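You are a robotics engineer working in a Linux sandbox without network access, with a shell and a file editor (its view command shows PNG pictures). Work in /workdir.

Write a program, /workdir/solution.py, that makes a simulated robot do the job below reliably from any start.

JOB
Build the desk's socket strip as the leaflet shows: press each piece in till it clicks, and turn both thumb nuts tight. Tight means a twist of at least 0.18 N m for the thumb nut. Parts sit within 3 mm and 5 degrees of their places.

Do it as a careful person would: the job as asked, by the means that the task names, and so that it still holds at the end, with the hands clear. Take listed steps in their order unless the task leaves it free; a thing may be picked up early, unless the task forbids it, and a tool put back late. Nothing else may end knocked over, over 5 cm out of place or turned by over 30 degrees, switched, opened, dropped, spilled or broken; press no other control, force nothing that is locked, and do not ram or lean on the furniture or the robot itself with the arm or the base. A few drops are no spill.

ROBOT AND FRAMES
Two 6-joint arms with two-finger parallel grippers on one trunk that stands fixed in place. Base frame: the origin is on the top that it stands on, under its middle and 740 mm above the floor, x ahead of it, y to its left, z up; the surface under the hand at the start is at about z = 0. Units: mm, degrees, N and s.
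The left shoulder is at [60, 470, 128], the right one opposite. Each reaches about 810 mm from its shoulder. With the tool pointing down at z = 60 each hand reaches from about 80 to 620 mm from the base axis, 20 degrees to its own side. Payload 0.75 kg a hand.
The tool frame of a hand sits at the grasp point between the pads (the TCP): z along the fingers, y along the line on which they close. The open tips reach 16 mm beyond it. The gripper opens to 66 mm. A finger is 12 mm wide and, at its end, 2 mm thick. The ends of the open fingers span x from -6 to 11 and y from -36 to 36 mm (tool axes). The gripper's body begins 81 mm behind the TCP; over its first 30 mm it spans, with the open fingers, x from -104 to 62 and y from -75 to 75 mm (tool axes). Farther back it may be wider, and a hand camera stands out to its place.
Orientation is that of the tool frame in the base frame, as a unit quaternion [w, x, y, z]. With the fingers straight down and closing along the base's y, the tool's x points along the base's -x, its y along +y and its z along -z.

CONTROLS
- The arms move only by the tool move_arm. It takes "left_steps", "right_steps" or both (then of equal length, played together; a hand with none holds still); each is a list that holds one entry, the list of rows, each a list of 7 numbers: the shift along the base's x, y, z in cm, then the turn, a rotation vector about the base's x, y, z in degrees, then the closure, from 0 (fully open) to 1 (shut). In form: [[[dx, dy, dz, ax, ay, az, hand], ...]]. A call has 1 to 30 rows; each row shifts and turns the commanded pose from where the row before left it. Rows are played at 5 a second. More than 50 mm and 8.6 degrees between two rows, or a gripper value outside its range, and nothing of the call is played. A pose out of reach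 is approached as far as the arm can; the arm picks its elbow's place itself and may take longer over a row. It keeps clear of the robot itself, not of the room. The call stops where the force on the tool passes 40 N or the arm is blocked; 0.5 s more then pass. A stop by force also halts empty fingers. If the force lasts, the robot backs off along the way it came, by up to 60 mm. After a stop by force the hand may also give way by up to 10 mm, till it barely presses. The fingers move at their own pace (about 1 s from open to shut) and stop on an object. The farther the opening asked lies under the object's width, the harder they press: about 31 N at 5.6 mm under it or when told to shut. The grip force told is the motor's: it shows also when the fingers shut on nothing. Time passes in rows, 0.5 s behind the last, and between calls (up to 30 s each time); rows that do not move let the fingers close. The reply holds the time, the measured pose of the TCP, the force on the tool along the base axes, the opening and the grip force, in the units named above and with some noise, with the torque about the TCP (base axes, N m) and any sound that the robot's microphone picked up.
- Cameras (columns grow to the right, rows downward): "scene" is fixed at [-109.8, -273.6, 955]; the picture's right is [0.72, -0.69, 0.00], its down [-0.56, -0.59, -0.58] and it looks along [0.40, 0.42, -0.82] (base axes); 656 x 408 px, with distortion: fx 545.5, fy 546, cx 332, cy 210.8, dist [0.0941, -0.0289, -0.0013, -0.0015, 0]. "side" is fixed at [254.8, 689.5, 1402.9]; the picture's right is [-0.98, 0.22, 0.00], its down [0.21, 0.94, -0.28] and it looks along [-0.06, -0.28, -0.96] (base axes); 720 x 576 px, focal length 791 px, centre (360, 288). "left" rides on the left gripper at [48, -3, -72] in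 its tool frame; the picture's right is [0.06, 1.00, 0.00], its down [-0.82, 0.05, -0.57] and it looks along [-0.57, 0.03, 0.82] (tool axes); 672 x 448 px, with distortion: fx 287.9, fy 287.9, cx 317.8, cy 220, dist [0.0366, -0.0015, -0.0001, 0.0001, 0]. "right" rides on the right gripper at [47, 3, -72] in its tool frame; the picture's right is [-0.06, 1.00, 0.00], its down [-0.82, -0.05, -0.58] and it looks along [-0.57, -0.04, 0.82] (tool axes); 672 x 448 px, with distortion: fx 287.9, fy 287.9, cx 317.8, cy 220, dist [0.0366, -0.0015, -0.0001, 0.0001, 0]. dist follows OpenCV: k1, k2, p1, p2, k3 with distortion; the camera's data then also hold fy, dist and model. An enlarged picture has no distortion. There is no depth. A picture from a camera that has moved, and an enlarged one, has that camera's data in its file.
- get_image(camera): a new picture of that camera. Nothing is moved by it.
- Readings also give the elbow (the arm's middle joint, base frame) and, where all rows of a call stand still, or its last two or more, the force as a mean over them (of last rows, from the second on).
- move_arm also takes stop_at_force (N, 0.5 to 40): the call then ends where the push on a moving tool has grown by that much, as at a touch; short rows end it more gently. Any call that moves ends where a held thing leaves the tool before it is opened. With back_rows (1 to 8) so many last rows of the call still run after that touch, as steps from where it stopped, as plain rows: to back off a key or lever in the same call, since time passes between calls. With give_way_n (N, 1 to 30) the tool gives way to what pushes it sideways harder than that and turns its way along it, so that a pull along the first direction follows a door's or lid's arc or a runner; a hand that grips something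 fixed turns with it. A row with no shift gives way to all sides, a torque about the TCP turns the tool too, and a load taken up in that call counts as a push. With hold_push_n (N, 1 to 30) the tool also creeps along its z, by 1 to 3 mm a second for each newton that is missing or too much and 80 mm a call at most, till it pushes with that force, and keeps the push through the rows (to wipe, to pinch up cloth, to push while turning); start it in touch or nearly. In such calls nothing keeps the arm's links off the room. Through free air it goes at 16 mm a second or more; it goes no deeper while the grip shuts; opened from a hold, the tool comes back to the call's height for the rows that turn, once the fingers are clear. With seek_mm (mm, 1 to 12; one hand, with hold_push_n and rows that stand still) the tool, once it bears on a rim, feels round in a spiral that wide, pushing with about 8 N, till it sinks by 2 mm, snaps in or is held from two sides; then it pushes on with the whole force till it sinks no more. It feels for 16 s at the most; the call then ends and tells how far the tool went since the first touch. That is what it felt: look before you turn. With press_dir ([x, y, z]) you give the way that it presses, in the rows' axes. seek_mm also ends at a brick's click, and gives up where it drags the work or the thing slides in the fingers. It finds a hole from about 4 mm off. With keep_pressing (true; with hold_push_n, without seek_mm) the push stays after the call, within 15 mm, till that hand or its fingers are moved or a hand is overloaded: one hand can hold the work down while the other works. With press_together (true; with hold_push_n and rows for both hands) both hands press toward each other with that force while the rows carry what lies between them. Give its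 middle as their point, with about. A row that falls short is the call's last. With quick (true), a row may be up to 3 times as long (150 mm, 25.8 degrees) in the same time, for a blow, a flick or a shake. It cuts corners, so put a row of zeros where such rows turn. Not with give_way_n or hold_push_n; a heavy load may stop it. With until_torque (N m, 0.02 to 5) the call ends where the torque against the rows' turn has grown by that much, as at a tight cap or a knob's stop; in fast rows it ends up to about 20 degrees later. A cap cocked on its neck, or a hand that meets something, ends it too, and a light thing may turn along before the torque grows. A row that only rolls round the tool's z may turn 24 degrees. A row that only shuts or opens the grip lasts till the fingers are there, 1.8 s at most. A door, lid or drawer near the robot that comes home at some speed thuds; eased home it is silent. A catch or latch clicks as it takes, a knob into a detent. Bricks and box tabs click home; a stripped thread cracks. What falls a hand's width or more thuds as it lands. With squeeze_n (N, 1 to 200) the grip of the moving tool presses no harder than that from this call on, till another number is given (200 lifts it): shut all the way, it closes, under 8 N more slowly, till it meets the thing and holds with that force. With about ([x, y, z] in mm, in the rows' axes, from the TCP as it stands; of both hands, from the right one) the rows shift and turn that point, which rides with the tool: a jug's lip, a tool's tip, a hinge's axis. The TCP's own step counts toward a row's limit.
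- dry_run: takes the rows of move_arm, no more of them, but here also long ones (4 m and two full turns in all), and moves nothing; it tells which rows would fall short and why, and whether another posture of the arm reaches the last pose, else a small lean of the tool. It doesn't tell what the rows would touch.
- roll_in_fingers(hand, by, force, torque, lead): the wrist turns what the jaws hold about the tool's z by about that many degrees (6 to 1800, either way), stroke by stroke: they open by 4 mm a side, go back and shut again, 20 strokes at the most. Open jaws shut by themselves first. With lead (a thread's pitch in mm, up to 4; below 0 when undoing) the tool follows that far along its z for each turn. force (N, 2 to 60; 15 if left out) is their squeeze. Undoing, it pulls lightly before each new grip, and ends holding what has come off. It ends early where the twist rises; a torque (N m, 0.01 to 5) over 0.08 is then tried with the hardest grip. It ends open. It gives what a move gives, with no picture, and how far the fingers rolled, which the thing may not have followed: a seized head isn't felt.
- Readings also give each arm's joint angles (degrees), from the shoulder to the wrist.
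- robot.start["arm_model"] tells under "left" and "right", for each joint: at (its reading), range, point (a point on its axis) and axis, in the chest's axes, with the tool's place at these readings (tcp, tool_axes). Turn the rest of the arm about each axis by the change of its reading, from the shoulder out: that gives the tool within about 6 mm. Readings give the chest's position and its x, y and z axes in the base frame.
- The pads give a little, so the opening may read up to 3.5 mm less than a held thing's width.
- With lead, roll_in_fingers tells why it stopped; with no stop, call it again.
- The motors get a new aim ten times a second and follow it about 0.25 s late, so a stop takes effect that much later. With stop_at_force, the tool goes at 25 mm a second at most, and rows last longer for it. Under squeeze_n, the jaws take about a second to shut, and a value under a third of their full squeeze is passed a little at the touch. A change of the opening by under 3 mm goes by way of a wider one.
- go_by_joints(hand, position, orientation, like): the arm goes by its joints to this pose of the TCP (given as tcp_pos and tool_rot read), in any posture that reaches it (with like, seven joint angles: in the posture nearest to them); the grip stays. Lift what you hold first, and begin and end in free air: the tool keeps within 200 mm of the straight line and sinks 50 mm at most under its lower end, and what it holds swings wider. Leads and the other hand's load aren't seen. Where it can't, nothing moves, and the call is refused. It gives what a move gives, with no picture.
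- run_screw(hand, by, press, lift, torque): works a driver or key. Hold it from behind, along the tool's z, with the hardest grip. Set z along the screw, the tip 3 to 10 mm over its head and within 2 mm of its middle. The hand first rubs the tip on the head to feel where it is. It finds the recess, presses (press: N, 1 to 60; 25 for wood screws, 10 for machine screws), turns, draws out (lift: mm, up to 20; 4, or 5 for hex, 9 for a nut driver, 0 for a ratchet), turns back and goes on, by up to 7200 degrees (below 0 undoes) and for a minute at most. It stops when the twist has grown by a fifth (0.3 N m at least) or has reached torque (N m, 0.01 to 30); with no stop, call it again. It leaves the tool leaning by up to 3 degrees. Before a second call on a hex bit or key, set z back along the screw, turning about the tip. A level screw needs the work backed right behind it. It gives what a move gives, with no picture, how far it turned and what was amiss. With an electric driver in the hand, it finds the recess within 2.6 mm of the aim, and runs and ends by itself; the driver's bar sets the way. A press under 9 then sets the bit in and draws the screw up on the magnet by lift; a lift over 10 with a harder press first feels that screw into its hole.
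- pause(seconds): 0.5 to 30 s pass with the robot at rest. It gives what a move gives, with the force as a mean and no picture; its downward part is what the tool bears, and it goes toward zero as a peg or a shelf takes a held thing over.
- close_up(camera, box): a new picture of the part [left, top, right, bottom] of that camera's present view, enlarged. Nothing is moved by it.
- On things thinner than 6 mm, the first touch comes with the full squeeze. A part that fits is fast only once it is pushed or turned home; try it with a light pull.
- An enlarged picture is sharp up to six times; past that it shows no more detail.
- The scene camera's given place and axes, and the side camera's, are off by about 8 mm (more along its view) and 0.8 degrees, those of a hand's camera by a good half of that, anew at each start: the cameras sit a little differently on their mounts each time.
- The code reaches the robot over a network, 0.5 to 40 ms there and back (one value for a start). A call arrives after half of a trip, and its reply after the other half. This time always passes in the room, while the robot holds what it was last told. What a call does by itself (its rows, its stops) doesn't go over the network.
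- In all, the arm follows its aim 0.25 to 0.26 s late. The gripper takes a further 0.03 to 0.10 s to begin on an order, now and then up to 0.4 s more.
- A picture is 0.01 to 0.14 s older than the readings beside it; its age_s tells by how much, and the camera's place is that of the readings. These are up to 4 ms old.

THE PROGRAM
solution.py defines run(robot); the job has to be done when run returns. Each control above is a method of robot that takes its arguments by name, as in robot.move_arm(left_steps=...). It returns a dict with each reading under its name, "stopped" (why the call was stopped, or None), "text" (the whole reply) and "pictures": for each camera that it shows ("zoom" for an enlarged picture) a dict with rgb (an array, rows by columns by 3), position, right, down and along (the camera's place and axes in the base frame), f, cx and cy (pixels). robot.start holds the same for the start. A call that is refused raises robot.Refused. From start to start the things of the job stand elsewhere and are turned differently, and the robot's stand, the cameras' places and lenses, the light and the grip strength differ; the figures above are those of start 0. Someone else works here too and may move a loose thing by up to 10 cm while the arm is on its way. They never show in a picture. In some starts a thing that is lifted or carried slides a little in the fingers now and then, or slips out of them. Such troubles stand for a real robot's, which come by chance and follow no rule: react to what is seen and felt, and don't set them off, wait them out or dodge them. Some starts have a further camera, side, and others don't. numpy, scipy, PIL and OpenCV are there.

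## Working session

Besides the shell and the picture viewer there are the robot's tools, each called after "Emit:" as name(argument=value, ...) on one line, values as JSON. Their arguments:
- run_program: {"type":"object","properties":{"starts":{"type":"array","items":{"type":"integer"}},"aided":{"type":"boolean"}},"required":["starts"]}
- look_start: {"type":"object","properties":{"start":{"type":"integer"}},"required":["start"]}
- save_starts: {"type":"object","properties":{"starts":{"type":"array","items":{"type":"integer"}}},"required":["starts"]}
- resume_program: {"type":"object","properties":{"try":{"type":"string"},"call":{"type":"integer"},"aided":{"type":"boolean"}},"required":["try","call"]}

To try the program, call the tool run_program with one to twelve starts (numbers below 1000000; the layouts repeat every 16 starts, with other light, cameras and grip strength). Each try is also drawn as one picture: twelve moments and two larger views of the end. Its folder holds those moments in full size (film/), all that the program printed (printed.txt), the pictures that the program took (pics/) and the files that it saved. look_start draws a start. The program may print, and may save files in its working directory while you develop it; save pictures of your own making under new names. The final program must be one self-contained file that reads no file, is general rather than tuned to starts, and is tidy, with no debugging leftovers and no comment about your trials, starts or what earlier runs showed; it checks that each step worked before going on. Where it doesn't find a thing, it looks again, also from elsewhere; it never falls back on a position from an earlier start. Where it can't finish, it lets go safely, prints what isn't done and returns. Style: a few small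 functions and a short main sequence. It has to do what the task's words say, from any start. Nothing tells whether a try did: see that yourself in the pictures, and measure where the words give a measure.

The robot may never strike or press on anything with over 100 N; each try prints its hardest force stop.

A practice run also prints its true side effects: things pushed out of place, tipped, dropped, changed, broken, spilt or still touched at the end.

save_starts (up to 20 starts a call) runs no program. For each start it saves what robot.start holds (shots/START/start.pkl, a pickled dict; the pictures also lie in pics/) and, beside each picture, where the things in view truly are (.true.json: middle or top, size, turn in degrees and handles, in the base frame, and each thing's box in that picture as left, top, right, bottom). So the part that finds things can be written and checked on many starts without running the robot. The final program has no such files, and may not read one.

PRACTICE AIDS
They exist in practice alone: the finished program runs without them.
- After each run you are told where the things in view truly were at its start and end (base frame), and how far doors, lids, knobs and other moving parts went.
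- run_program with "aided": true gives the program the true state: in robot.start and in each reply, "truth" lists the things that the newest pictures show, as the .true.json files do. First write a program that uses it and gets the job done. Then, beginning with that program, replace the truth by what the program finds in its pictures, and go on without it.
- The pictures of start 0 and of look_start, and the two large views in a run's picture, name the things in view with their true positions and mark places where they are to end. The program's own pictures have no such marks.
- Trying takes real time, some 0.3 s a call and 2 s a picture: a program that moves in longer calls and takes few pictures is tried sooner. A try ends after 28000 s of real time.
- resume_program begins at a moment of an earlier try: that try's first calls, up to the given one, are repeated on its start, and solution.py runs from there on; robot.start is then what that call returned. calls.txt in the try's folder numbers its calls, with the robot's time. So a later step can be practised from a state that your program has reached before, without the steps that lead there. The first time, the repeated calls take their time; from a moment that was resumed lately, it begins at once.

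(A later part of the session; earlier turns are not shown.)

```bash
cd /workdir && cat src/c_vis.py src/d_arm.py
```

```text
# ---------------------------------------------------------------- fitting shapes to a picture

class View:
    """An undistorted picture, the camera's pose, and the (shape, pose) pairs that may hide things."""

    def __init__(self, picture, camera, blockers=()):
        self.camera, self.blockers = camera, blockers
        self.focal, self.centre = picture["f"], np.array([picture["cx"], picture["cy"]]) - 0.5
        self.size = np.array(picture["rgb"].shape[1::-1])
        logs = np.log(cv2.GaussianBlur(picture["rgb"].astype(np.float32), (0, 0), 0.7) + 8)
        self.tone = cv2.transform(logs, np.float32([[1 / 3, 1 / 3, 1 / 3], [1, -1, 0], [0.5, 0.5, -1]]))

    def project(self, points):
        local = (points - self.camera[:3, 3]) @ self.camera[:3, :3]
        return local[..., :2] / np.maximum(local[..., 2:], 1) * self.focal + self.centre

    def pixel(self, points):
        """How many mm a pixel spans at these points."""
        return np.maximum((points - self.camera[:3, 3]) @ self.camera[:3, 2], 1) / self.focal

    def onto(self, points, z):
        """Where the rays through these points meet the level z, as x and y."""
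        eye = self.camera[:3, 3]
        return eye[:2] + (points - eye)[:, :2] * (eye[2] - z) / np.maximum(eye[2] - points[:, 2:], 10)

    def read(self, pixels):
        pixels = np.atleast_2d(pixels[..., 0]).astype(np.float32), np.atleast_2d(pixels[..., 1]).astype(np.float32)
        return cv2.remap(self.tone, *pixels, cv2.INTER_LINEAR, borderMode=cv2.BORDER_REPLICATE)

    def sees(self, points):
        pixels, eye = self.project(points), self.camera[:3, 3]
        seen = ((pixels > 4) & (pixels < self.size - 5)).all(1)
        for shape, at in self.blockers:
            rays, middle = unit(points - eye), at[:3, 3] - eye
            near = seen & (middle @ middle - (rays @ middle) ** 2 < shape.radius ** 2)
            if near.any():
                seen[near] = ~shape.hides(apply(inv(at), points[near]), apply(inv(at), eye)[0])
        return seen

    def motion(self, points, about):
        """How the points' pixels move with each number of a step of the thing at `about`."""
        slopes = (self.project(points) - self.centre) / self.focal
        axes = self.camera[:3, :3].T
        shifts = (axes[:2] - slopes[..., None] * axes[2]) / self.pixel(points)[:, None, None]
        return np.concatenate([shifts, np.radians(np.cross((points - about[:3, 3])[:, None], shifts))], 2)


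def likeness(tone, colour):
    """From 0 to 1, how well tones relative to the table's suit a colour."""
    low, high = np.float32(COLOURS[colour]).T
    softness = np.float32([0.15, 0.012, 0.02]) + np.float32([0, 0.1, 0.1]) * np.minimum(abs(low), abs(high))
    outside = np.maximum(np.maximum(low - tone, tone - high), 0) / softness
    return np.exp(-0.5 * np.einsum("...i,...i", outside, outside))


def edges_seen(view, shape, at):
    """The visible edge points of a shape and their directions, both in its own frame, and their share."""
    eye = apply(inv(at), view.camera[:3, 3])[0]
    edges = shape.edges
    first, second = (((eye - edges[:, :3]) * edges[:, k:k + 3]).sum(1) > 0 for k in (6, 9))
    edges = edges[np.where(edges[:, 12] > 0, first != second, first | second)]
    outward = unit(np.cross(edges[:, 3:6], eye - edges[:, :3]))
    outward *= np.sign((outward * (edges[:, 6:9] + edges[:, 9:12])).sum(1))[:, None]
    points = edges[:, :3] + outward * edges[:, 12:]
    seen = view.sees(apply(at, points))
    share = seen.mean()
    seen[seen] = ~shape.hides(points[seen], eye)
    return points[seen], edges[seen, 3:6], share


def skin_seen(view, shape, at):
    skin = shape.skin[view.sees(apply(at, shape.skin[:, :3]))]
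    skin = skin[~shape.hides(skin[:, :3], apply(inv(at), view.camera[:3, 3])[0])]
    return view.project(apply(at, skin[:, :3])), skin[:, 3].astype(int)


def edge_normals(view, points, directions, at):
    pixels = view.project(apply(at, points))
    along = unit(view.project(apply(at, points + 0.1 * directions)) - pixels)
    return pixels, np.c_[-along[:, 1], along[:, 0]]


def edge_maps(tone):
    """For eight directions across an edge, how much each pixel stands out as lying on such an edge."""
    dx, dy = cv2.Sobel(tone, -1, 1, 0, scale=1 / 8), cv2.Sobel(tone, -1, 0, 1, scale=1 / 8)
    xx, xy, yy = (np.einsum("ijk,ijk->ij", a, b) for a, b in ((dx, dx), (dx, dy), (dy, dy)))
    total = xx + yy + 1e-9
    strength = total / (total + 0.035 ** 2)
    maps = []
    for angle in np.arange(8) * np.pi / 8:
        c, s = np.float32([np.cos(angle), np.sin(angle)])
        edge = strength * ((c * c * xx + 2 * c * s * xy + s * s * yy) / total) ** 4
        maps.append(cv2.GaussianBlur(edge, (0, 0), 0.8) - 0.7 * cv2.GaussianBlur(edge, (0, 0), 3.5))
    return maps


def sweep(view, shape, guesses, doubt, cell):
    """Slides each guess across the picture. Gives (merit, guess, best place for it), best first."""
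    drawn = [(at, *edges_seen(view, shape, at)[:2]) for at in guesses]
    drawn = [(at, points, *edge_normals(view, points, ways, at)) for at, points, ways in drawn if len(points) > 9]
    if not drawn:
        return []
    middle = apply(drawn[0][0], drawn[0][1].mean(0))
    scale = min(1.0, view.pixel(middle)[0] / cell)
    motion = view.motion(middle, drawn[0][0])[0]
    reach = int(np.clip(2.5 * scale * np.linalg.eigvalsh(motion @ doubt @ motion.T)[-1] ** 0.5, 3, 45))
    tone = cv2.resize(view.tone, None, fx=scale, fy=scale, interpolation=cv2.INTER_AREA)
    tone = cv2.copyMakeBorder(tone, *[reach + 8] * 4, cv2.BORDER_REPLICATE)
    covered = np.concatenate([item[2] for item in drawn]) * scale
    corner, end = covered.min(0).astype(int), covered.max(0).astype(int) + 2 * reach + 17
    tone = tone[corner[1]:end[1], corner[0]:end[0]]
    used = np.unique(shape.skin[:, 3]).astype(int)
    maps = np.array(edge_maps(tone) + [likeness(tone, list(COLOURS)[index]) for index in used])
    windows = np.lib.stride_tricks.sliding_window_view(maps, (2 * reach + 1,) * 2, (1, 2))

    def total(pixels, layers, most):
        every = len(pixels) // most + 1
        spots = np.rint((pixels[::every] + 0.5) * scale + 7.5 - corner).astype(int)
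        spots = spots.clip(0, np.array(windows.shape[2:0:-1]) - 1)
        return windows[layers[::every], spots[:, 1], spots[:, 0]].sum(0) / max(len(spots), 1)

    results = []
    for at, points, pixels, normals in drawn:
        merit = total(pixels, np.rint(np.arctan2(normals[:, 1], normals[:, 0]) * 8 / np.pi).astype(int) % 8, 250)
        spots, colours = skin_seen(view, shape, at)
        merit = merit * (len(points) / len(drawn[0][1])) ** 0.5 + 0.2 * total(spots, 8 + used.searchsorted(colours), 40)
        anchor, moved = points.mean(0), at
        aim = view.project(apply(at, anchor))[0] + (np.array(cv2.minMaxLoc(merit)[3]) - reach) / scale
        for _ in range(2):
            motion = view.motion(apply(moved, anchor), moved)[0]
            miss = aim - view.project(apply(moved, anchor))[0]
            moved = nudge(moved, doubt @ motion.T @ np.linalg.solve(motion @ doubt @ motion.T, miss))
        results.append((merit.max(), at, moved))
    return sorted(results, key=lambda result: -result[0])


def crossings(view, pixels, normals, reach):
    """Sharp steps of tone across each edge point: how far off they lie, and how clear they are."""
    across = pixels[:, None] + np.arange(-reach - 5, reach + 6)[:, None] * normals[:, None]
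    along = normals[:, None, ::-1] * [1.5, -1.5]
    profile = view.read(across) + view.read(across + along) + view.read(across - along)
    slope = norm(profile[:, 2:] - profile[:, :-2], axis=2) / 6
    before, peak, after = slope[:, 3:-5], slope[:, 4:-4], slope[:, 5:-3]
    sharp = np.maximum(peak - 0.8 * np.minimum(slope[:, :-8], slope[:, 8:]), 0)
    offsets = np.arange(-reach, reach + 1) + 0.5 * (before - after) / np.minimum(before - 2 * peak + after, -1e-9)
    return offsets, np.where((peak >= before) & (peak > after), sharp / (sharp + 0.015), 0) ** 2


class Fit:
    """A shape drawn onto the edges of a picture, starting at `start`, for a prior (guess, doubt)."""

    def __init__(self, view, shape, guess, doubt, start, cell):
        self.guess, self.doubt, self.pose = guess, doubt, start
        self.score, self.colour, self.shaded, self.merit = 0, 0, 0, -np.inf
        for coarseness in (1, 0.7, 0.45, 0.3, 0.15, 0, 0):
            if coarseness in (1, 0.3):
                points, directions, self.share = edges_seen(view, shape, self.pose)
            if len(points) < 10:
                return
            pixels, normals = edge_normals(view, points, directions, self.pose)
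            pixel = view.pixel(apply(self.pose, points))
            width = np.maximum(0.8, np.maximum(0.2, 1.3 * coarseness * np.maximum(cell, pixel)) / pixel)
            offsets, clear = crossings(view, pixels, normals, min(30, int(2.5 * width.max()) + 1))
            motion = np.einsum("ni,nij->nj", normals, view.motion(apply(self.pose, points), self.pose))
            step, strain = np.zeros(6), inv(doubt) @ step_to(self.pose, guess)
            for _ in range(3):
                votes = clear * np.exp(-0.5 * ((offsets - (motion @ step)[:, None]) / width[:, None]) ** 2)
                pull = motion / ((votes.sum(1) + 0.1) * width ** 2 * (1 + len(points) / 100))[:, None]
                self.weight = pull.T @ (motion * votes.sum(1)[:, None])
                step = np.linalg.solve(self.weight + inv(doubt), pull.T @ (votes * offsets).sum(1) - strain)
            self.pose = nudge(self.pose, step)
        spots, colours = skin_seen(view, shape, self.pose)
        tones = view.read(spots)[0] if len(spots) else np.zeros((1, 3))
        suits = np.concatenate([likeness(tones[colours == k], list(COLOURS)[k]) for k in set(colours)] or [[1]])
        self.colour, self.shaded, self.light = suits.mean(), (suits ** 0.2).mean(), np.percentile(tones[:, 0], 80)
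        self.score = np.minimum(1.4 * votes.max(1), 1).mean()
        step = step_to(self.pose, guess)
        self.merit = (self.score + 0.4 * self.colour - 0.65) * len(points) ** 0.5 - np.log1p(step @ inv(doubt) @ step / 10)


def locate(view, shape, guesses, doubt, tries=3):
    """The best fit of a shape near any of the guesses, or None if the view shows none of them."""
    cell = min(3.0, shape.radius / 22)
    starts = []
    for _, guess, moved in sweep(view, shape, guesses, doubt, cell):
        if len(starts) < tries and all(abs(apply(moved, shape.corners) - apply(other, shape.corners)).max() > 3 * cell
                                       for _, other in starts):
            starts.append((guess, moved))
    fits = [Fit(view, shape, guess, doubt, moved, cell) for guess, moved in starts]
    best = max(fits, key=lambda fit: fit.merit, default=None)
    if best and shape.repeats and doubt[0, 0] + doubt[1, 1] > 100:
        fits += [Fit(view, shape, best.guess, doubt, best.pose @ shift(x), cell) for x in (-shape.repeats, shape.repeats)]
    return max(fits, key=lambda fit: fit.merit, default=None)


# ---------------------------------------------------------------- the arms

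class Trouble(Exception):
    """A step did not go as planned."""


class Arm:
    """One arm. `joints` are as the motors tell them; tool poses are the true ones, as far as known."""

    LIMITS = np.array([[-150, -80, 16, -165, 16, -168], [150, 76, 138, 165, 120, 168]])
    # What the readings may be off by: per joint, per joint and load, and from posture to posture.
    DOUBT = spread(1.5, 1.5, 1.5, 3, 3, 2, 0.01, 1, 2, 2, 2, 0.01, 1.2, 1.2, 1.2, 0.5, 0.5, 0.3)

    def __init__(self, robot, side):
        self.robot, self.side = robot, side
        model = robot.start["arm_model"][side]
        points = np.array([model["point"][1], model["point"][3], model["point"][5], model["tcp"]])
        self.shoulder = points[0] + robot.start["chest position"]
        self.links = norm(np.diff(points, axis=0), axis=1)
        self.errors, self.play = np.zeros(18), np.zeros(6)
        self.closure, self.held, self.grasp, self.width, self.pickup, self.misses = 0.0, None, None, 0, None, 0
        self.mount, self.table_tone, self.clicks = np.eye(4), None, 0
        self.take(robot.start)
        self.last_look = self.joints
        self.lens = View(robot.start["pictures"][side], self.camera_in_tool(robot.start["pictures"][side]))
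        self.mounted = self.find_mount()

    def chain(self, joints):
        """The frames of the six joints; the last one is the tool's."""
        frames = [pose(place=self.shoulder)]
        lengths = 0, 0, self.links[0], self.links[1], 0, self.links[2]
        for axis, length, angle in zip("zyyzyz", lengths, np.moveaxis(joints, -1, 0)):
            frames.append(frames[-1] @ shift(z=length) @ turn(axis, angle))
        return frames[1:]

    def solve(self, tool):
        """The joint angles for a tool pose, or for an array of them."""
        upper, fore, hand = self.links
        x, y, z = np.moveaxis(tool[..., :3, 3] - hand * tool[..., :3, 2] - self.shoulder, -1, 0)
        elbow = np.arccos(np.clip((x * x + y * y + z * z - upper ** 2 - fore ** 2) / (2 * upper * fore), -1, 1))
        lean = np.arctan2(np.hypot(x, y), z) - np.arctan2(fore * np.sin(elbow), upper + fore * np.cos(elbow))
        base = np.arctan2(y, x)
        rest = turn("y", -np.degrees(lean + elbow)) @ turn("z", -np.degrees(base)) @ tool
        wrist = (np.arctan2(rest[..., 1, 2], rest[..., 0, 2]), np.radians(tilt(rest)),
                 np.arctan2(rest[..., 2, 1], -rest[..., 2, 0]))
        return np.degrees(np.stack([base, lean, elbow, *wrist], -1))

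    def effects(self, joints):
        """How each of the errors moves the tool in this posture."""
        frames = np.array(self.chain(joints))
        axes, origins = frames[range(6), :3, [2, 1, 1, 2, 1, 2]], frames[:, :3, 3]
        moves = np.c_[np.radians(np.cross(axes, origins[5] - origins)), axes].T
        loads = np.cross(axes, apply(frames[5], [0, 0, -120]) - origins)[:, 2] / 300
        return np.c_[moves, moves * loads, np.eye(6)]

    def tool_at(self, joints):
        return nudge(self.chain(joints)[5], self.effects(joints) @ self.errors)

    def joints_for(self, tool):
        joints = self.solve(tool)
        for _ in range(3):
            joints = self.solve(nudge(tool, -self.effects(joints) @ self.errors))
        return joints

    @property
    def tool(self):
        return self.tool_at(self.joints)

    def take(self, reply):
        """Takes in the readings of a reply."""
        w, x, y, z = reply[self.side + "_tool_rot"]
        self.reading = pose(Rotation.from_quat([x, y, z, w]).as_matrix(), reply[self.side + "_tcp_pos"])
        self.joints, self.gap = self.solve(self.reading), reply[self.side + "_finger_gap"]
        self.twist = -self.reading[:3, 2] @ reply[self.side + "_wrist_torque"]
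        heard = str(reply.get("heard"))
        self.clicks += ("snap" in heard or "click" in heard) - ("pop" in heard)
        if reply.get("stopped"):
            self.play = np.zeros(6)
        return reply

    def camera_in_tool(self, picture):
        axes = Rotation.from_matrix(np.c_[picture["right"], picture["down"], picture["along"]]).as_matrix()
        return self.mount @ inv(self.reading) @ pose(axes, picture["position"])

    def photograph(self, points=None):
        """A picture enlarged on these points of the tool frame, and the camera's pose in that frame."""
        corner, size = np.zeros(2), self.lens.size
        if points is not None:
            pixels = self.lens.project(points).clip(0, size)
            size = size * np.clip((np.ptp(pixels, axis=0) / size).max(), 0.2, 1)
            corner = ((pixels.min(0) + pixels.max(0) - size) / 2).clip(0, self.lens.size - size)
        reply = self.robot.close_up(camera=self.side, box=[int(n) for n in (*corner, *(corner + size))])
        return reply["pictures"]["zoom"], self.camera_in_tool(reply["pictures"]["zoom"])

    def find_mount(self):
        """Works out from the open fingers in the picture where the camera really sits."""
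        view = View(*self.photograph())
        guesses = [pose(place=view.camera[:3, 2] * depth) for depth in range(-15, 16, 3)]
        fit = locate(view, fingers(66), guesses, spread(6, 6, 6, 0.2, 0.2, 0.2))
        if fit and fit.score > 0.8:
            self.mount, self.lens.camera = inv(fit.pose), inv(fit.pose) @ self.lens.camera
        return bool(fit and fit.score > 0.8)

    def send(self, steps, **options):
        rows = [[*(step[:3] / 10).tolist(), *step[3:].tolist(), self.closure] for step in steps]
        return self.take(self.robot.move_arm(**{self.side + "_steps": [rows]}, **options))

    def aim(self, joints):
        """The pose to ask for, so that the joints come to rest at these angles despite their friction."""
        out = 0.0028 * norm(self.chain(joints)[4][:2, 3] - self.shoulder[:2])
        return self.chain(joints + self.play * [0.12, 0.75 * out, 0.2, 0.2, 0.15, 0.1] - [0, out, 0, 0, 0, 0])[5]

    def follow(self, path, **options):
        """Moves through a list of postures, one a row. Raises Trouble if the arm is stopped."""
        steps, last, aim = [], self.joints, self.aim(self.joints)
        for joints in path:
            self.play = np.clip(self.play + (joints - last) / 0.02, -1, 1)
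            last, before, aim = joints, aim, self.aim(joints)
            step = step_to(aim, before)
            pieces = int(max(norm(step[:3]) / 49, norm(step[3:]) / 8.5)) + 1
            steps += [step / pieces] * pieces
        steps.append(np.zeros(6))
        for first in range(0, len(steps), 30):
            reply = self.send(steps[first:first + 30], **options)
            if reply["stopped"]:
                raise Trouble(f"the {self.side} arm was stopped: {reply['stopped']}")
        if "out of reach" in reply["text"] and norm(step_to(self.chain(last)[5], self.reading)) > 6:
            raise Trouble(f"the {self.side} arm fell short")

    def glide(self, *goals, pace=12, **options):
        """Moves the tool in straight lines, `pace` mm a row."""
        path, start = [], self.tool
        for goal in goals:
            step = step_to(goal, start)
            count = int(max(norm(step[:3]) / pace, norm(step[3:]) / 5)) + 1
            path += [self.joints_for(nudge(start, step * (k + 1) / count)) for k in range(count)]
            start = goal
        if (abs(np.diff([self.joints] + path, axis=0)) > 40).any():
            raise Trouble(f"the {self.side} wrist cannot follow")
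        self.follow(path, **options)

    def inch(self, goal, within=0.7):
        """Closes in on a pose from above, in steps that the joints' friction lets through without overshoot.

        Tells whether the pads, or the corners of what is held, have got there.
        """
        marks = apply(inv(self.grasp), self.held.shape.corners) if self.held else rect(0, self.gap) @ np.eye(2, 3) + PAD
        drop = max(self.tool[2, 3] - goal[2, 3], 0) + 8
        for _ in range(12):
            miss, step = apply(goal, marks) - apply(self.tool, marks), step_to(goal, self.tool)
            if norm(miss[:, :2], axis=1).max() < within and step[2] > -1.2:
                return True
            step[2] = np.clip(step[2], -min(drop, 4), 0)
            drop += step[2]
            if self.send([step / max(1, norm(step[:2]) / 8, norm(step[3:]) / 4)])["stopped"]:
                raise Trouble(f"the {self.side} arm was stopped")
        return norm(step[:3]) < 2

    def roll(self, angle, pace, **options):
        """Turns the last joint alone, `pace` degrees a row. Gives the reason if that ends early."""
        count = int(abs(angle) / pace) + 1
        step = np.r_[0, 0, 0, self.aim(self.joints)[:3, 2] * angle / count]
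        return self.send([step] * count + [np.zeros(6)], **options)["stopped"]

    def grip(self, gap, wait=True):
        self.closure = float(np.clip(1 - gap / 66, 0, 1))
        if wait:
            self.send([np.zeros(6)] * 2)

    def press(self, force, **options):
        """Presses straight down, and then takes the load off again."""
        self.send([np.zeros(6)] * 15, hold_push_n=force, press_dir=[0, 0, -1], **options)
        self.send([np.zeros(6)] * 10, hold_push_n=1, press_dir=[0, 0, -1])

    def ease(self, tools):
        """How awkward tool poses are for this arm; infinite where it cannot take them."""
        joints = self.solve(tools) - self.errors[:6]
        margin = np.minimum(joints - self.LIMITS[0], self.LIMITS[1] - joints)
        body = hand_balls(66)[:15]
        lowest = (tools[..., 2, :3] @ body[:, :3].T + tools[..., 2, 3:] - body[:, 3]).min(-1)
        cost = 3 * np.exp(-abs(margin) / 10).sum(-1) + ((180 - tilt(tools)) / 25) ** 2 + 6 * np.exp(-abs(lowest) / 8)
        return np.where((margin.min(-1) > 0) & (lowest > 4), cost, np.inf)
```

```bash
cd /workdir && cat src/e_scene.py
```

```text
# ---------------------------------------------------------------- where everything is

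FLAT = spread(10, 10, 0.2, 0.1, 0.1, 4)  # the doubt about a thing newly seen on the table
LOOSE = spread(6, 6, 8, 5, 5, 5)  # and about one that may lie askew
STIRRED = spread(4, 4, 0, 0, 0, 3)  # how far a thing may have gone since it was last seen
TABLE = np.stack(np.meshgrid(np.arange(0, 720, 3.0), np.arange(-360, 660, 3.0)), -1)


def convincing(fit, expected=True):
    """Whether a fit shows its thing. Where the thing is expected, its colour may be shaded by the hand."""
    colour = fit and (fit.shaded if expected else fit.colour)
    return fit is not None and fit.score > 0.45 and colour > 0.45 and fit.score + 0.4 * colour > 0.8


@lru_cache(None)
def stencil(thing, angle):
    """Weights over the table's cells: for the thing's footprint, and against a band around it."""
    half = int(thing.shape.radius / 3) + 7
    inside = np.zeros((2 * half + 1,) * 2, np.uint8)
    for corners in thing.shape.pieces:
        outline = apply(turn("z", angle) @ thing.rests[0], corners)[:, :2] / 3 + half
        cv2.fillConvexPoly(inside, cv2.convexHull(np.int32(outline.round())), 1)
    around = abs(cv2.distanceTransform(1 - inside, cv2.DIST_L2, 3) - 3.5) < 2
    return np.float32(inside / inside.sum() - 0.9 * around / around.sum())


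def likely_places(view, thing):
    """Where the view has patches of the thing's colour and size: how good each is, its x and y, and its turn."""
    grid = level(TABLE.reshape(-1, 2), min(thing.lying(thing.rests[0])[2, 3] * 1.5, 20))
    pixels = view.project(grid).reshape(TABLE.shape)
    suits = likeness(view.read(pixels), thing.colour) * ((pixels > 0) & (pixels < view.size)).all(2)
    for shape, at in view.blockers:
        for corners in shape.pieces:
            outline = view.onto(apply(at, corners), grid[0, 2])
            cv2.fillConvexPoly(suits, cv2.convexHull(np.int32((outline - TABLE[0, 0]) / 3)), 0)
    angles = range(0, 180, 5 if thing.long else 180)
    responses = np.array([cv2.filter2D(suits, -1, stencil(thing, angle)) for angle in angles])
    steepness = unit(view.camera[:3, 3] - grid)[:, 2].reshape(suits.shape)
    best = responses.max(0) * np.clip((steepness - 0.5) / 0.4, 0, 1)
    for _ in range(3):
        _, value, _, (column, row) = cv2.minMaxLoc(best)
        if value > 0.12:
            yield value, *TABLE[row, column], angles[responses[:, row, column].argmax()]
        cv2.circle(best, (column, row), min(int(thing.shape.radius / 3) + 2, 15), 0, -1)


class Scene:
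    """The things and both arms' errors, kept together in one Kalman filter that the pictures feed."""

    def __init__(self, robot):
        self.arms = [Arm(robot, "left"), Arm(robot, "right")]
        self.active, self.surveys, self.oriented = None, 0, False
        self.trough, self.block = Thing("trough", trough_shape(), "slate"), Thing("block", block_shape(), "wood")
        self.parts = job_parts()
        self.things = [self.block, self.trough] + self.parts
        self.fixtures = [(robot_shape(), np.eye(4))]
        self.unknown = [(unknown_room(), np.eye(4))]
        self.slots = {arm: slice(18 * k, 18 * k + 18) for k, arm in enumerate(self.arms)}
        self.slots.update({thing: slice(36 + 6 * k, 42 + 6 * k) for k, thing in enumerate(self.things)})
        self.doubt = np.zeros((36 + 6 * len(self.things),) * 2)
        for arm in self.arms:
            self.doubt[self.slots[arm], self.slots[arm]] = Arm.DOUBT

    def obstacles(self, *but):
        return self.fixtures + [(thing.shape, thing.pose) for thing in self.things
                                if thing.pose is not None and thing not in but]

    def spare_room(self, thing, points):
        return np.min([shape.distance(apply(inv(at), points)) for shape, at in self.obstacles(thing)], axis=0)

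    def perch(self, thing, x, y):
        """About where the middle of a thing is that fell at this place."""
        column = np.array([x, y, 0]) + np.outer(range(0, 100, 4), UP)
        return column[(np.minimum(self.spare_room(thing, column), column[:, 2]) > min(thing.shape.radius / 2, 18)).argmax()]

    def neighbours(self, thing):
        return [other for other in self.things if other.pose is not None and other is not thing
                and other.shape.distance(apply(inv(other.pose), thing.pose[:3, 3])) < 70]

    def put(self, thing, at, doubt=FLAT):
        """Starts anew with where a thing is."""
        slot = self.slots[thing]
        self.doubt[slot], self.doubt[:, slot] = 0, 0
        self.doubt[slot, slot], thing.pose, thing.missing = doubt, at, False

    def settle(self, part):
        """Makes a fitted part one with the trough."""
        self.trough.shape.add(part.shape, part.seat)
        part.seats[:] = [other for other in part.seats if norm((other - part.seat)[:2, 3]) > 5]
        part.pose, part.missing, part.fitted = None, False, True

    def snap(self, arm, points=None):
        """A view from the arm's camera, enlarged on the given points."""
        arm.mounted = arm.mounted or arm.gap > 65 and arm.find_mount()
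        view = View(*arm.photograph(None if points is None else apply(inv(arm.tool), points)))
        view.arm, view.joints, view.in_tool, view.gap = arm, arm.joints, view.camera, round(arm.gap) - 1
        if arm.table_tone is None:
            self.face(view, None)
            grid = level(TABLE[::5, ::5].reshape(-1, 2), 0)
            arm.table_tone = np.median(view.read(view.project(grid[view.sees(grid)]))[0], axis=0)
        view.tone -= arm.table_tone
        return view

    def face(self, view, thing):
        """Brings the view's camera up to date, and lists what may hide the thing from it."""
        arm = view.arm
        if arm.last_look is not view.joints:
            kept = np.ones(len(self.doubt))
            slack = np.arange(12, 18) + self.slots[arm].start
            kept[slack] = np.exp(-0.05 - norm(view.joints - arm.last_look) / 40)
            self.doubt *= np.outer(kept, kept)
            self.doubt[slack, slack] += (1 - kept[slack] ** 2) * np.diag(Arm.DOUBT)[12:]
            arm.errors[12:] *= kept[slack]
            arm.last_look = view.joints
        view.tool = arm.tool_at(view.joints)
        view.camera = view.tool @ view.in_tool
        view.blockers = self.obstacles(thing) + [(fingers(view.gap), view.tool)]
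        if arm.held not in (None, thing):
            view.blockers.append((arm.held.shape, view.tool @ inv(arm.grasp)))

    def relation(self, view, place, thing=None):
        """How the filter's numbers move a thing at this place, as the view's camera sees it."""
        carry = np.eye(6)
        carry[:3, 3:] = np.radians(np.cross(np.eye(3), place - view.tool[:3, 3])).T
        relation = np.zeros((6, len(self.doubt)))
        relation[:, self.slots[view.arm]] = -carry @ view.arm.effects(view.joints)
        if thing:
            relation[:, self.slots[thing]] = np.eye(6)
        return relation

    def learn(self, view, thing, fit):
        """Takes in a fit. One that disagrees with the filter means that the thing has moved."""
        slot, relation = self.slots[thing], self.relation(view, thing.pose[:3, 3], thing)
        seen = step_to(fit.pose, thing.pose)
        evidence = (fit.weight + inv(fit.doubt)) @ seen
        for moved in (0.003, 1):
            self.doubt[slot, slot] += moved * STIRRED
            prior = relation @ self.doubt @ relation.T
            posterior = inv(fit.weight + inv(prior))
            if evidence @ (seen - posterior @ evidence) < 12:
                break
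        gain = self.doubt @ relation.T @ inv(prior)
        change = gain @ posterior @ evidence
        self.doubt -= gain @ (prior - posterior) @ gain.T
        self.doubt = (self.doubt + self.doubt.T) / 2
        for each in self.arms:
            each.errors += change[self.slots[each]]
        for each in self.things:
            if each.pose is not None:
                each.pose = nudge(each.pose, change[self.slots[each]])

    def track(self, view, thing):
        """Looks for a thing where it was. Tells whether it is there, or None if the view cannot show it."""
        self.face(view, thing)
        points, _, share = edges_seen(view, thing.shape, thing.pose)
        if (len(points) < 25 if thing.long else share < 0.6) or view.pixel(apply(thing.pose, points)).mean() > 1.8:
            return None
        relation = self.relation(view, thing.pose[:3, 3], thing)
        doubt = relation @ self.doubt @ relation.T + STIRRED
        span = min(2 * doubt[5, 5] ** 0.5, 12) * (thing.turns <= 4 or 20 < tilt(thing.pose) < 160)
        angles = np.linspace(-span, span, 2 * int(span * thing.shape.radius / 300) + 1 + 2 * (span > 0))
        guesses = np.array([nudge(thing.pose, [0, 0, 0, 0, 0, angle]) for angle in sorted(angles, key=abs)])
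        fits = [locate(view, thing.shape, guesses @ each, doubt) for each in thing.lookalikes()]
        fit = max(filter(convincing, fits), key=lambda fit: fit.merit + 0.4 * (fit is fits[0]), default=None)
        if not fit:
            thing.missing = thing.missing or bool(share > 0.8)
            return False
        if fit is not fits[0]:
            self.put(thing, fit.guess, LOOSE if thing.tumbled else FLAT)
        thing.missing = False
        thing.lights.append(fit.light)
        self.learn(view, thing, fit)
        return True

    def fits_near(self, view, thing, x, y, angle):
        """Fits of the thing, lying on the table near this place."""
        self.face(view, thing)
        relation = self.relation(view, np.array([x, y, 0]))
        doubt = relation @ self.doubt @ relation.T + spread(7, 7, 0.2, 0.1, 0.1, 5)
        for rest in thing.rests if thing.tumbled else thing.rests[:1]:
            angles = np.arange(0, 360 / (1 if 45 < tilt(rest) < 135 else thing.turns), 7.5)
            if thing.long:
                angles = angle + np.arange(-4, 5, 2)
            yield locate(view, thing.shape, shift(x, y) @ turn("z", angles) @ thing.lying(rest), doubt)

    def sightings(self, thing, views):
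        """Fits of a thing all over the views: flat on the table, and if it fell, askew or on top of other things.

        Each comes with its view, and with the pose and the doubt to go on from.
        """
        places, tried = [], []
        for view in views:
            self.face(view, thing)
            places += [(value, view, place) for value, *place in likely_places(view, thing)]
        for _, view, place in sorted(places, key=lambda item: -item[0]):
            if len(tried) < 10 and sum(norm(np.subtract(place[:2], other)) < 30 for other in tried) < 2:
                tried.append(place[:2])
                yield from ((fit, view, fit.guess, FLAT) for fit in self.fits_near(view, thing, *place) if fit)
        if thing.tumbled and thing.pose is not None:
            along = [] if thing.long else apply(self.trough.pose, between([-210, 0, 0], [210, 0, 0], 60))[:, :2]
            for x, y in sorted([thing.pose[:2, 3], *tried[:3], *along], key=lambda xy: norm(xy - thing.pose[:2, 3]))[:7]:
                spot = self.perch(thing, x, y)
                view = min(views, key=lambda view: norm(view.project(spot) - view.centre) + 200 * view.pixel(spot[None])[0])
                self.face(view, thing)
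                fit = locate(view, thing.shape, pose(place=spot) @ thing.any_way(), spread(25, 25, 12, 8, 8, 8), 8)
                if fit:
                    fit.merit -= 0.5
                    yield fit, view, fit.pose, LOOSE

    def confirm(self, thing, at, doubt, views):
        """Puts a thing at a pose. Gives how many more views show it there than not."""
        self.put(thing, at, doubt)
        thing.lights = []
        votes = [self.track(view, thing) for view in views[:None if thing.long else 5]]
        thing.missing = False
        return votes.count(True) - votes.count(False) if self.spare_room(thing, thing.pose[None, :3, 3]) > -2 else -1

    def find(self, thing, views):
        """Looks all over the views for a thing. It counts as found if most of those that show the place agree."""
        last, found = thing.pose, []
        if thing is self.trough and self.oriented:
            thing.missing = self.confirm(thing, last, FLAT, views) < 0
            return not thing.missing
        for fit, *details in self.sightings(thing, views):
            ruled_out = sum(norm(fit.pose[:3, 3] - place) < 20 for place in thing.refuted) > 1
            if convincing(fit, expected=False) and fit.share > 0.65 and not ruled_out:
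                found.append((fit, *details))
                if min(fit.score, fit.colour) > 0.8 and fit.share > 0.9 and not thing.tumbled:
                    break
        for fit, view, at, doubt in sorted(found, key=lambda item: -item[0].merit)[:4]:
            views = sorted(views, key=lambda other: (other is not view, -edges_seen(other, thing.shape, at)[2]))
            if self.confirm(thing, at, doubt, views) > (-1 if min(fit.score, fit.colour) > 0.8 and doubt is FLAT else 0):
                return True
        thing.pose, thing.missing = last, True
        return False
```

```bash
cd /workdir && cat src/f_plan.py src/g_look.py src/h_grasp.py
```

```text
# ---------------------------------------------------------------- moving without touching anything

def room(scene, arm, tools, gap, ignoring=(), load=None):
    """For each tool pose, how far the hand, the forearm and the points `load` stay from everything else."""
    balls = hand_balls(round(gap))
    if load is not None:
        balls = np.r_[balls, level(load, 0)]
    frames = arm.chain(arm.solve(tools))
    elbow, wrist = frames[2][:, None, :3, 3], frames[4][:, None, :3, 3]
    forearm = wrist + np.linspace(0.2, 1, 7)[:, None] * (elbow - wrist)
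    points = np.concatenate([apply(tools, balls[:, :3]), forearm], 1)
    radii = np.r_[balls[:, 3], [32] * 7] + np.zeros(points.shape[:2])
    free = np.minimum(points[..., 2] - radii + 1, 40)
    for shape, at in scene.obstacles(*ignoring) + scene.unknown:
        corners = apply(at, shape.corners)
        reach = radii[..., None] + 40
        near = ((points > corners.min(0) - reach) & (points < corners.max(0) + reach)).all(2)
        if near.any():
            free[near] = np.minimum(free[near], shape.distance(apply(inv(at), points[near])) - radii[near])
    jutting = [0, 6, 10, 13, 14]
    own = norm(points[:, jutting, None] - forearm[:, None], axis=3) - radii[:, jutting, None] - 25
    return np.minimum(free.min(1), own.min((1, 2)))


def load_points(part, grasp):
    """Points on a held part's edges, in the tool frame."""
    return apply(inv(grasp), np.r_[part.shape.corners, part.shape.edges[::4, :3]])


def raised(arm, tool, height, pull):
    """The posture with the tool lifted to a height, and drawn toward the shoulder as far as that needs."""
    inward = unit((arm.shoulder - tool[:3, 3]) * [1, 1, 0])
    for extra in range(0, 200, 20):
        joints = arm.joints_for(pose(place=inward * (pull + extra) + UP * max(height - tool[2, 3], 0)) @ tool)
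        if joints[2] > 12:
            break
    return np.clip(joints, arm.LIMITS[0] - 4, arm.LIMITS[1] + 4)


def sweep_through(arm, stops):
    """Postures, one a row, that ease from each stop to the next."""
    path = []
    for start, end in zip(stops, stops[1:]):
        step = step_to(arm.chain(end)[5], arm.chain(start)[5])
        count = 1.4 * max(norm(step[:3]) / 38, norm(step[3:]) / 7.5, abs(end - start).max() / 9)
        if count > 0.05:
            shares = (1 - np.cos(np.linspace(0, np.pi, int(count) + 3)[1:])) / 2
            path += list(start + shares[:, None] * (end - start))
    return np.array(path or stops[-1:])


def travel(scene, arm, goal):
    """Takes the tool to a pose in free air, on the lowest way that keeps clear of everything."""
    load = load_points(arm.held, arm.grasp) if arm.held else None
    start, end, best = arm.tool, arm.joints_for(goal), (-np.inf, None)
    for height, pull in [(0, 0)] + [(height, pull) for pull in (0, 80) for height in (90, 120, 160, 220, 300)]:
        stops = [arm.joints, raised(arm, start, height, pull), raised(arm, goal, height, pull), end]
        path = sweep_through(arm, stops if height else stops[::3])
        checked = np.linspace(np.r_[[arm.joints], path[:-1]], path, 2, endpoint=False, axis=1).reshape(-1, 6)
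        tools = np.array([arm.tool_at(joints) for joints in [*checked, end]])
        free = room(scene, arm, tools, arm.gap, [arm.held], load)
        need = [free[k] + 0.15 * norm(tools[:, :3, 3] - tools[k, :3, 3], axis=1) - 2 for k in (0, -1)]
        spare = (free - np.minimum(np.minimum(*need), 18)).min()
        best = max(best, (spare, path), key=lambda option: option[0])
        if spare >= 0:
            break
    if best[0] < -8:
        raise Trouble(f"there is no clear way for the {arm.side} hand")
    arm.follow(best[1])


def park(scene, arm):
    """Takes the arm out of the way, over to its own side."""
    goal = pose(place=arm.shoulder + [250, 0, 130]) @ turn("y", 180)
    if norm(goal[:3, 3] - arm.tool[:3, 3]) > 40:
        travel(scene, arm, goal)


def take_turn(scene, arm):
    scene.active = arm
    for other in scene.arms:
        if other is not arm:
            park(scene, other)


def view_from(scene, arm, target, eyes, wide=None):
    """A whole picture of the target from the first of these places that the camera can get to, or None.

    If `wide` is given, the picture's long side is laid along that direction where possible.
    """
    ray = pose(place=arm.lens.camera[:3, 3]) @ turn("y", -18)
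    for eye in eyes:
        x, y, z = unit(np.subtract(target, eye))
        aimed = pose(place=eye) @ turn("z", np.degrees(np.arctan2(y, x))) @ turn("y", np.degrees(np.arccos(z)))
        tools = aimed @ turn("z", np.arange(0, 360, 15)) @ inv(ray)
        cost = arm.ease(tools) + abs(arm.solve(tools) - arm.joints).max(1) / 40
        cost += 0 if wide is None else 12 * (1 - (tools[:, :3, 1] @ wide) ** 2)
        cost[room(scene, arm, tools, 66) < 20] = np.inf
        if np.isfinite(cost.min()):
            take_turn(scene, arm)
            travel(scene, arm, tools[cost.argmin()])
            return scene.snap(arm)
    return None


# ---------------------------------------------------------------- looking for things

def overview(scene):
    """Pictures of the whole table from both hands, each time from somewhat other places."""
    views, aside = [], (0, 50, -50)[scene.surveys % 3]
    scene.surveys += 1
    for arm, lanes in zip(scene.arms[::-1], ((-110,), (130, 420))):
        spots = [(x, y + aside, (0, 1, 0)) for y in lanes for x in (310, 130, 520)[::1 if y < 300 else -1]]
        for x, y, wide in spots + [(300, lanes[0] + 115, (1, 0, 0))]:
            over = np.clip(x + aside, 190, 400), y if wide[1] else arm.shoulder[1] / 2
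            eyes = [(over[0] + dx, over[1] + dy, z) for z in (420, 380, 340) for dx in (0, 40, -40) for dy in (0, 60, -60)]
            views.append(view_from(scene, arm, (x, y, 0), eyes, wide))
    return [view for view in views if view]


def take_stock(scene, views):
    """Finds what is missing, the long and the brightly coloured things first."""
    order = "slate wood red green blue yellow grey white black orange".split()
    for thing in sorted(scene.things, key=lambda thing: (not thing.long, order.index(thing.colour))):
        if thing.missing and scene.find(thing, views) and thing is scene.block and scene.unknown:
            scene.fixtures.append((furniture_shape(), pose(place=thing.pose[:3, 3])))
            scene.unknown = []
    grey, white = scene.parts[1:3]
    if not (grey.missing or white.missing or grey.fitted) and np.median(grey.lights) > np.median(white.lights):
        for part, at, lights in ((grey, white.pose, white.lights), (white, grey.pose, grey.lights)):
            scene.put(part, at)
            part.lights = lights


def nearest_first(scene, place):
    return sorted(scene.arms, key=lambda arm: norm(arm.shoulder - place) - 150 * (arm is scene.active))


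def search(scene, thing):
    """Looks for a thing: around where it was last, and failing that all over the table."""
    if thing.pose is not None:
        place, views = thing.pose[:3, 3] * [1, 1, 0], []
        for bearing in np.array([0, 120, 240]) + 50 * (scene.surveys + len(thing.refuted)):
            eyes = [place + apply(turn("z", bearing + off), [out, 0, 270])[0] for out in (130, 60) for off in (0, 40, -40)]
            views.append(next(filter(None, (view_from(scene, arm, place, eyes) for arm in nearest_first(scene, place))), None))
        if any(views) and scene.find(thing, [view for view in views if view]):
            return
    take_stock(scene, overview(scene))
    if thing.missing:
        thing.tumbled, thing.refuted = thing in scene.parts, []
        raise Trouble(f"the {thing.name} was not found")


def find_yellow_end(scene):
    """Turns the trough's frame so that its x points away from the yellow mark."""
    trough, mark = scene.trough, np.array([[x, -29.3, z] for x in range(-178, -154, 4) for z in (-2, 1, 4)])
    for away, height in ((110, 190), (150, 150), (80, 230)):
        ways = [np.eye(4), turn("z", 180)]
        for way in sorted(ways, key=lambda way: apply(trough.pose @ way, mark)[0, 0]):
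            target = apply(trough.pose @ way, mark.mean(0))[0]
            eyes = apply(trough.pose @ way, [(x, -29 - away, height) for x in (-140, -100, -180, -40)])
            views = (view_from(scene, arm, target, eyes) for arm in nearest_first(scene, target))
            view = next(filter(None, views), None)
            if view and scene.track(view, trough):
                scene.face(view, trough)
                points = apply(trough.pose @ way, mark)
                if (likeness(view.read(view.project(points))[0], "yellow") * view.sees(points)).mean() > 0.35:
                    trough.pose, scene.oriented = trough.pose @ way, True
                    return
    raise Trouble("the trough's yellow mark was not seen")


# ---------------------------------------------------------------- choosing grasps

HOVER = shift(z=45)
RELAY = 14  # the cost of putting a part down and gripping it anew


def reach_cost(arm, tools):
    cost = np.full(tools.shape[:-2], np.inf)
    near = (tilt(tools) > 110) & (norm(tools[..., :3, 3] - arm.shoulder, axis=-1) < 820)
    cost[near] = arm.ease(tools[near]) + arm.ease(HOVER @ tools[near]) / 3
    return cost


def grip_cost(scene, arm, part, tools, gaps):
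    """How awkward and how cramped it is to be at a part with these tool poses and openings."""
    cost, gaps = reach_cost(arm, tools), np.minimum(gaps, 66) + np.zeros(tools.shape[:-2])
    for gap in np.unique(gaps[np.isfinite(cost)]):
        chosen = np.isfinite(cost) & (gaps == gap)
        free = room(scene, arm, tools[chosen], gap, [part])
        cost[chosen] += np.where(free > 0.5, 6 * np.exp(-abs(free) / 3), np.inf)
    return cost


def seat_options(scene, arm, part, grasps, widths):
    """For each grasp, the cost of its best free seat, and that seat in the trough's frame."""
    seats = np.concatenate([seat @ part.twins for seat in part.seats])
    tools = (scene.trough.pose @ seats)[:, None] @ grasps
    upright = 180 - tilt(grasps) <= part.lean + 1
    cost = np.full(tools.shape[:2], np.inf)
    cost[:, upright] = grip_cost(scene, arm, part, tools[:, upright], widths[upright] + 6)
    cost += ((180 - tilt(tools)) / 35) ** 2
    return cost.min(0), seats[cost.argmin(0)]


def leaning(tools):
    """A quick guess at the cost of holding the tool like this close to the table."""
    return ((180 - tilt(tools)) / 20) ** 2 + 30 * abs(tools[..., 2, 1]) + np.where(tilt(tools) < 118, np.inf, 0)


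def relay_guess(part, onward):
    """For each grasp, about what it costs to put the part down and go on from there."""
    tools = np.array(part.rests)[:, None, None] @ part.twins[:, None] @ part.grasps
    return RELAY + (leaning(tools).min(1) + onward.min(1, keepdims=True)).min(0)


def stopovers(scene, part):
    """For each way that a part can lie, free places to put it down and what it would cost to go on from them."""
    grid = level(np.mgrid[120:480:30, -300:520:30].reshape(2, -1).T, 8)
    free, spots = scene.spare_room(part, grid), []
    for index in np.argsort(-free):
        if not spots or free[index] > min(part.shape.radius, 40) + 12 and norm(grid[index] - spots, axis=1).min() > 55:
            spots.append(grid[index])
    poses = np.array([[shift(x, y) @ turn("z", angle) @ part.lying(rest) for x, y, _ in spots for angle in range(0, 360, 30)]
                      for rest in part.rests])
    onward = 100 + norm(poses[..., :3, 3] - scene.trough.pose[:3, 3], axis=2) / 20
    seating = [seat_options(scene, arm, part, part.grasps, part.widths)[0] for arm in scene.arms]
    for rest, lying, costs in zip(part.rests, poses, onward):
        for arm, seat_cost in zip(scene.arms, seating):
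            cost = np.minimum(seat_cost, relay_guess(part, onward) + 5) + 3 * part.ranks
            for index in np.argsort(cost + leaning(rest @ part.grasps))[:32]:
                tools = lying @ part.grasps[index]
                better = reach_cost(arm, tools) + cost[index] < costs - 1
                taken = grip_cost(scene, arm, part, tools[better], part.widths[index] + 14) + cost[index]
                costs[better] = np.minimum(costs[better], taken)
    cramped = 12 * np.exp((30 - scene.spare_room(part, poses[0, :, :3, 3])) / 25)
    return poses, onward + cramped + 4 * (abs(poses - poses[0])[..., 2, 2] > 0.5)


def stopover_option(scene, arm, part, grasp, width, poses, onward):
    """The cost of the best stopover for a grasp, and the part's pose there."""
    poses = poses @ part.twins[leaning(poses[:, :1] @ part.twins @ grasp).argmin(1), None]
    best = np.arange(len(poses))[:, None], np.argsort(reach_cost(arm, poses @ grasp) + onward)[:, :16]
    cost = grip_cost(scene, arm, part, poses[best] @ grasp, width + 14) + onward[best] + RELAY
    return cost.min(), poses[best].reshape(-1, 4, 4)[cost.argmin()]


def choose_grasp(scene, part):
    """The arm, and the number of its grasp, that bring the part to its seat with the least trouble."""
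    taking = np.array([grip_cost(scene, arm, part, part.pose @ part.grasps, part.widths + 14) + 3 * part.ranks
                       + 2 * (arm is not scene.active) for arm in scene.arms])
    totals = taking.copy()
    for arm, total, able in zip(scene.arms, totals, np.isfinite(taking)):
        total[able] += seat_options(scene, arm, part, part.grasps[able], part.widths[able])[0]
    if totals.min() > RELAY + 14:
        poses, onward = stopovers(scene, part)
        for arm, total, cost, hope in zip(scene.arms, totals, taking, taking + relay_guess(part, onward)):
            for index in np.argsort(hope)[:min(np.isfinite(hope).sum(), 24)]:
                relay = stopover_option(scene, arm, part, part.grasps[index], part.widths[index], poses, onward)[0]
                total[index] = min(total[index], cost[index] + relay)
    if np.isinf(totals.min()):
        raise Trouble(f"neither hand can get at the {part.name}")
    side, index = np.unravel_index(totals.argmin(), totals.shape)
    return scene.arms[side], index
```

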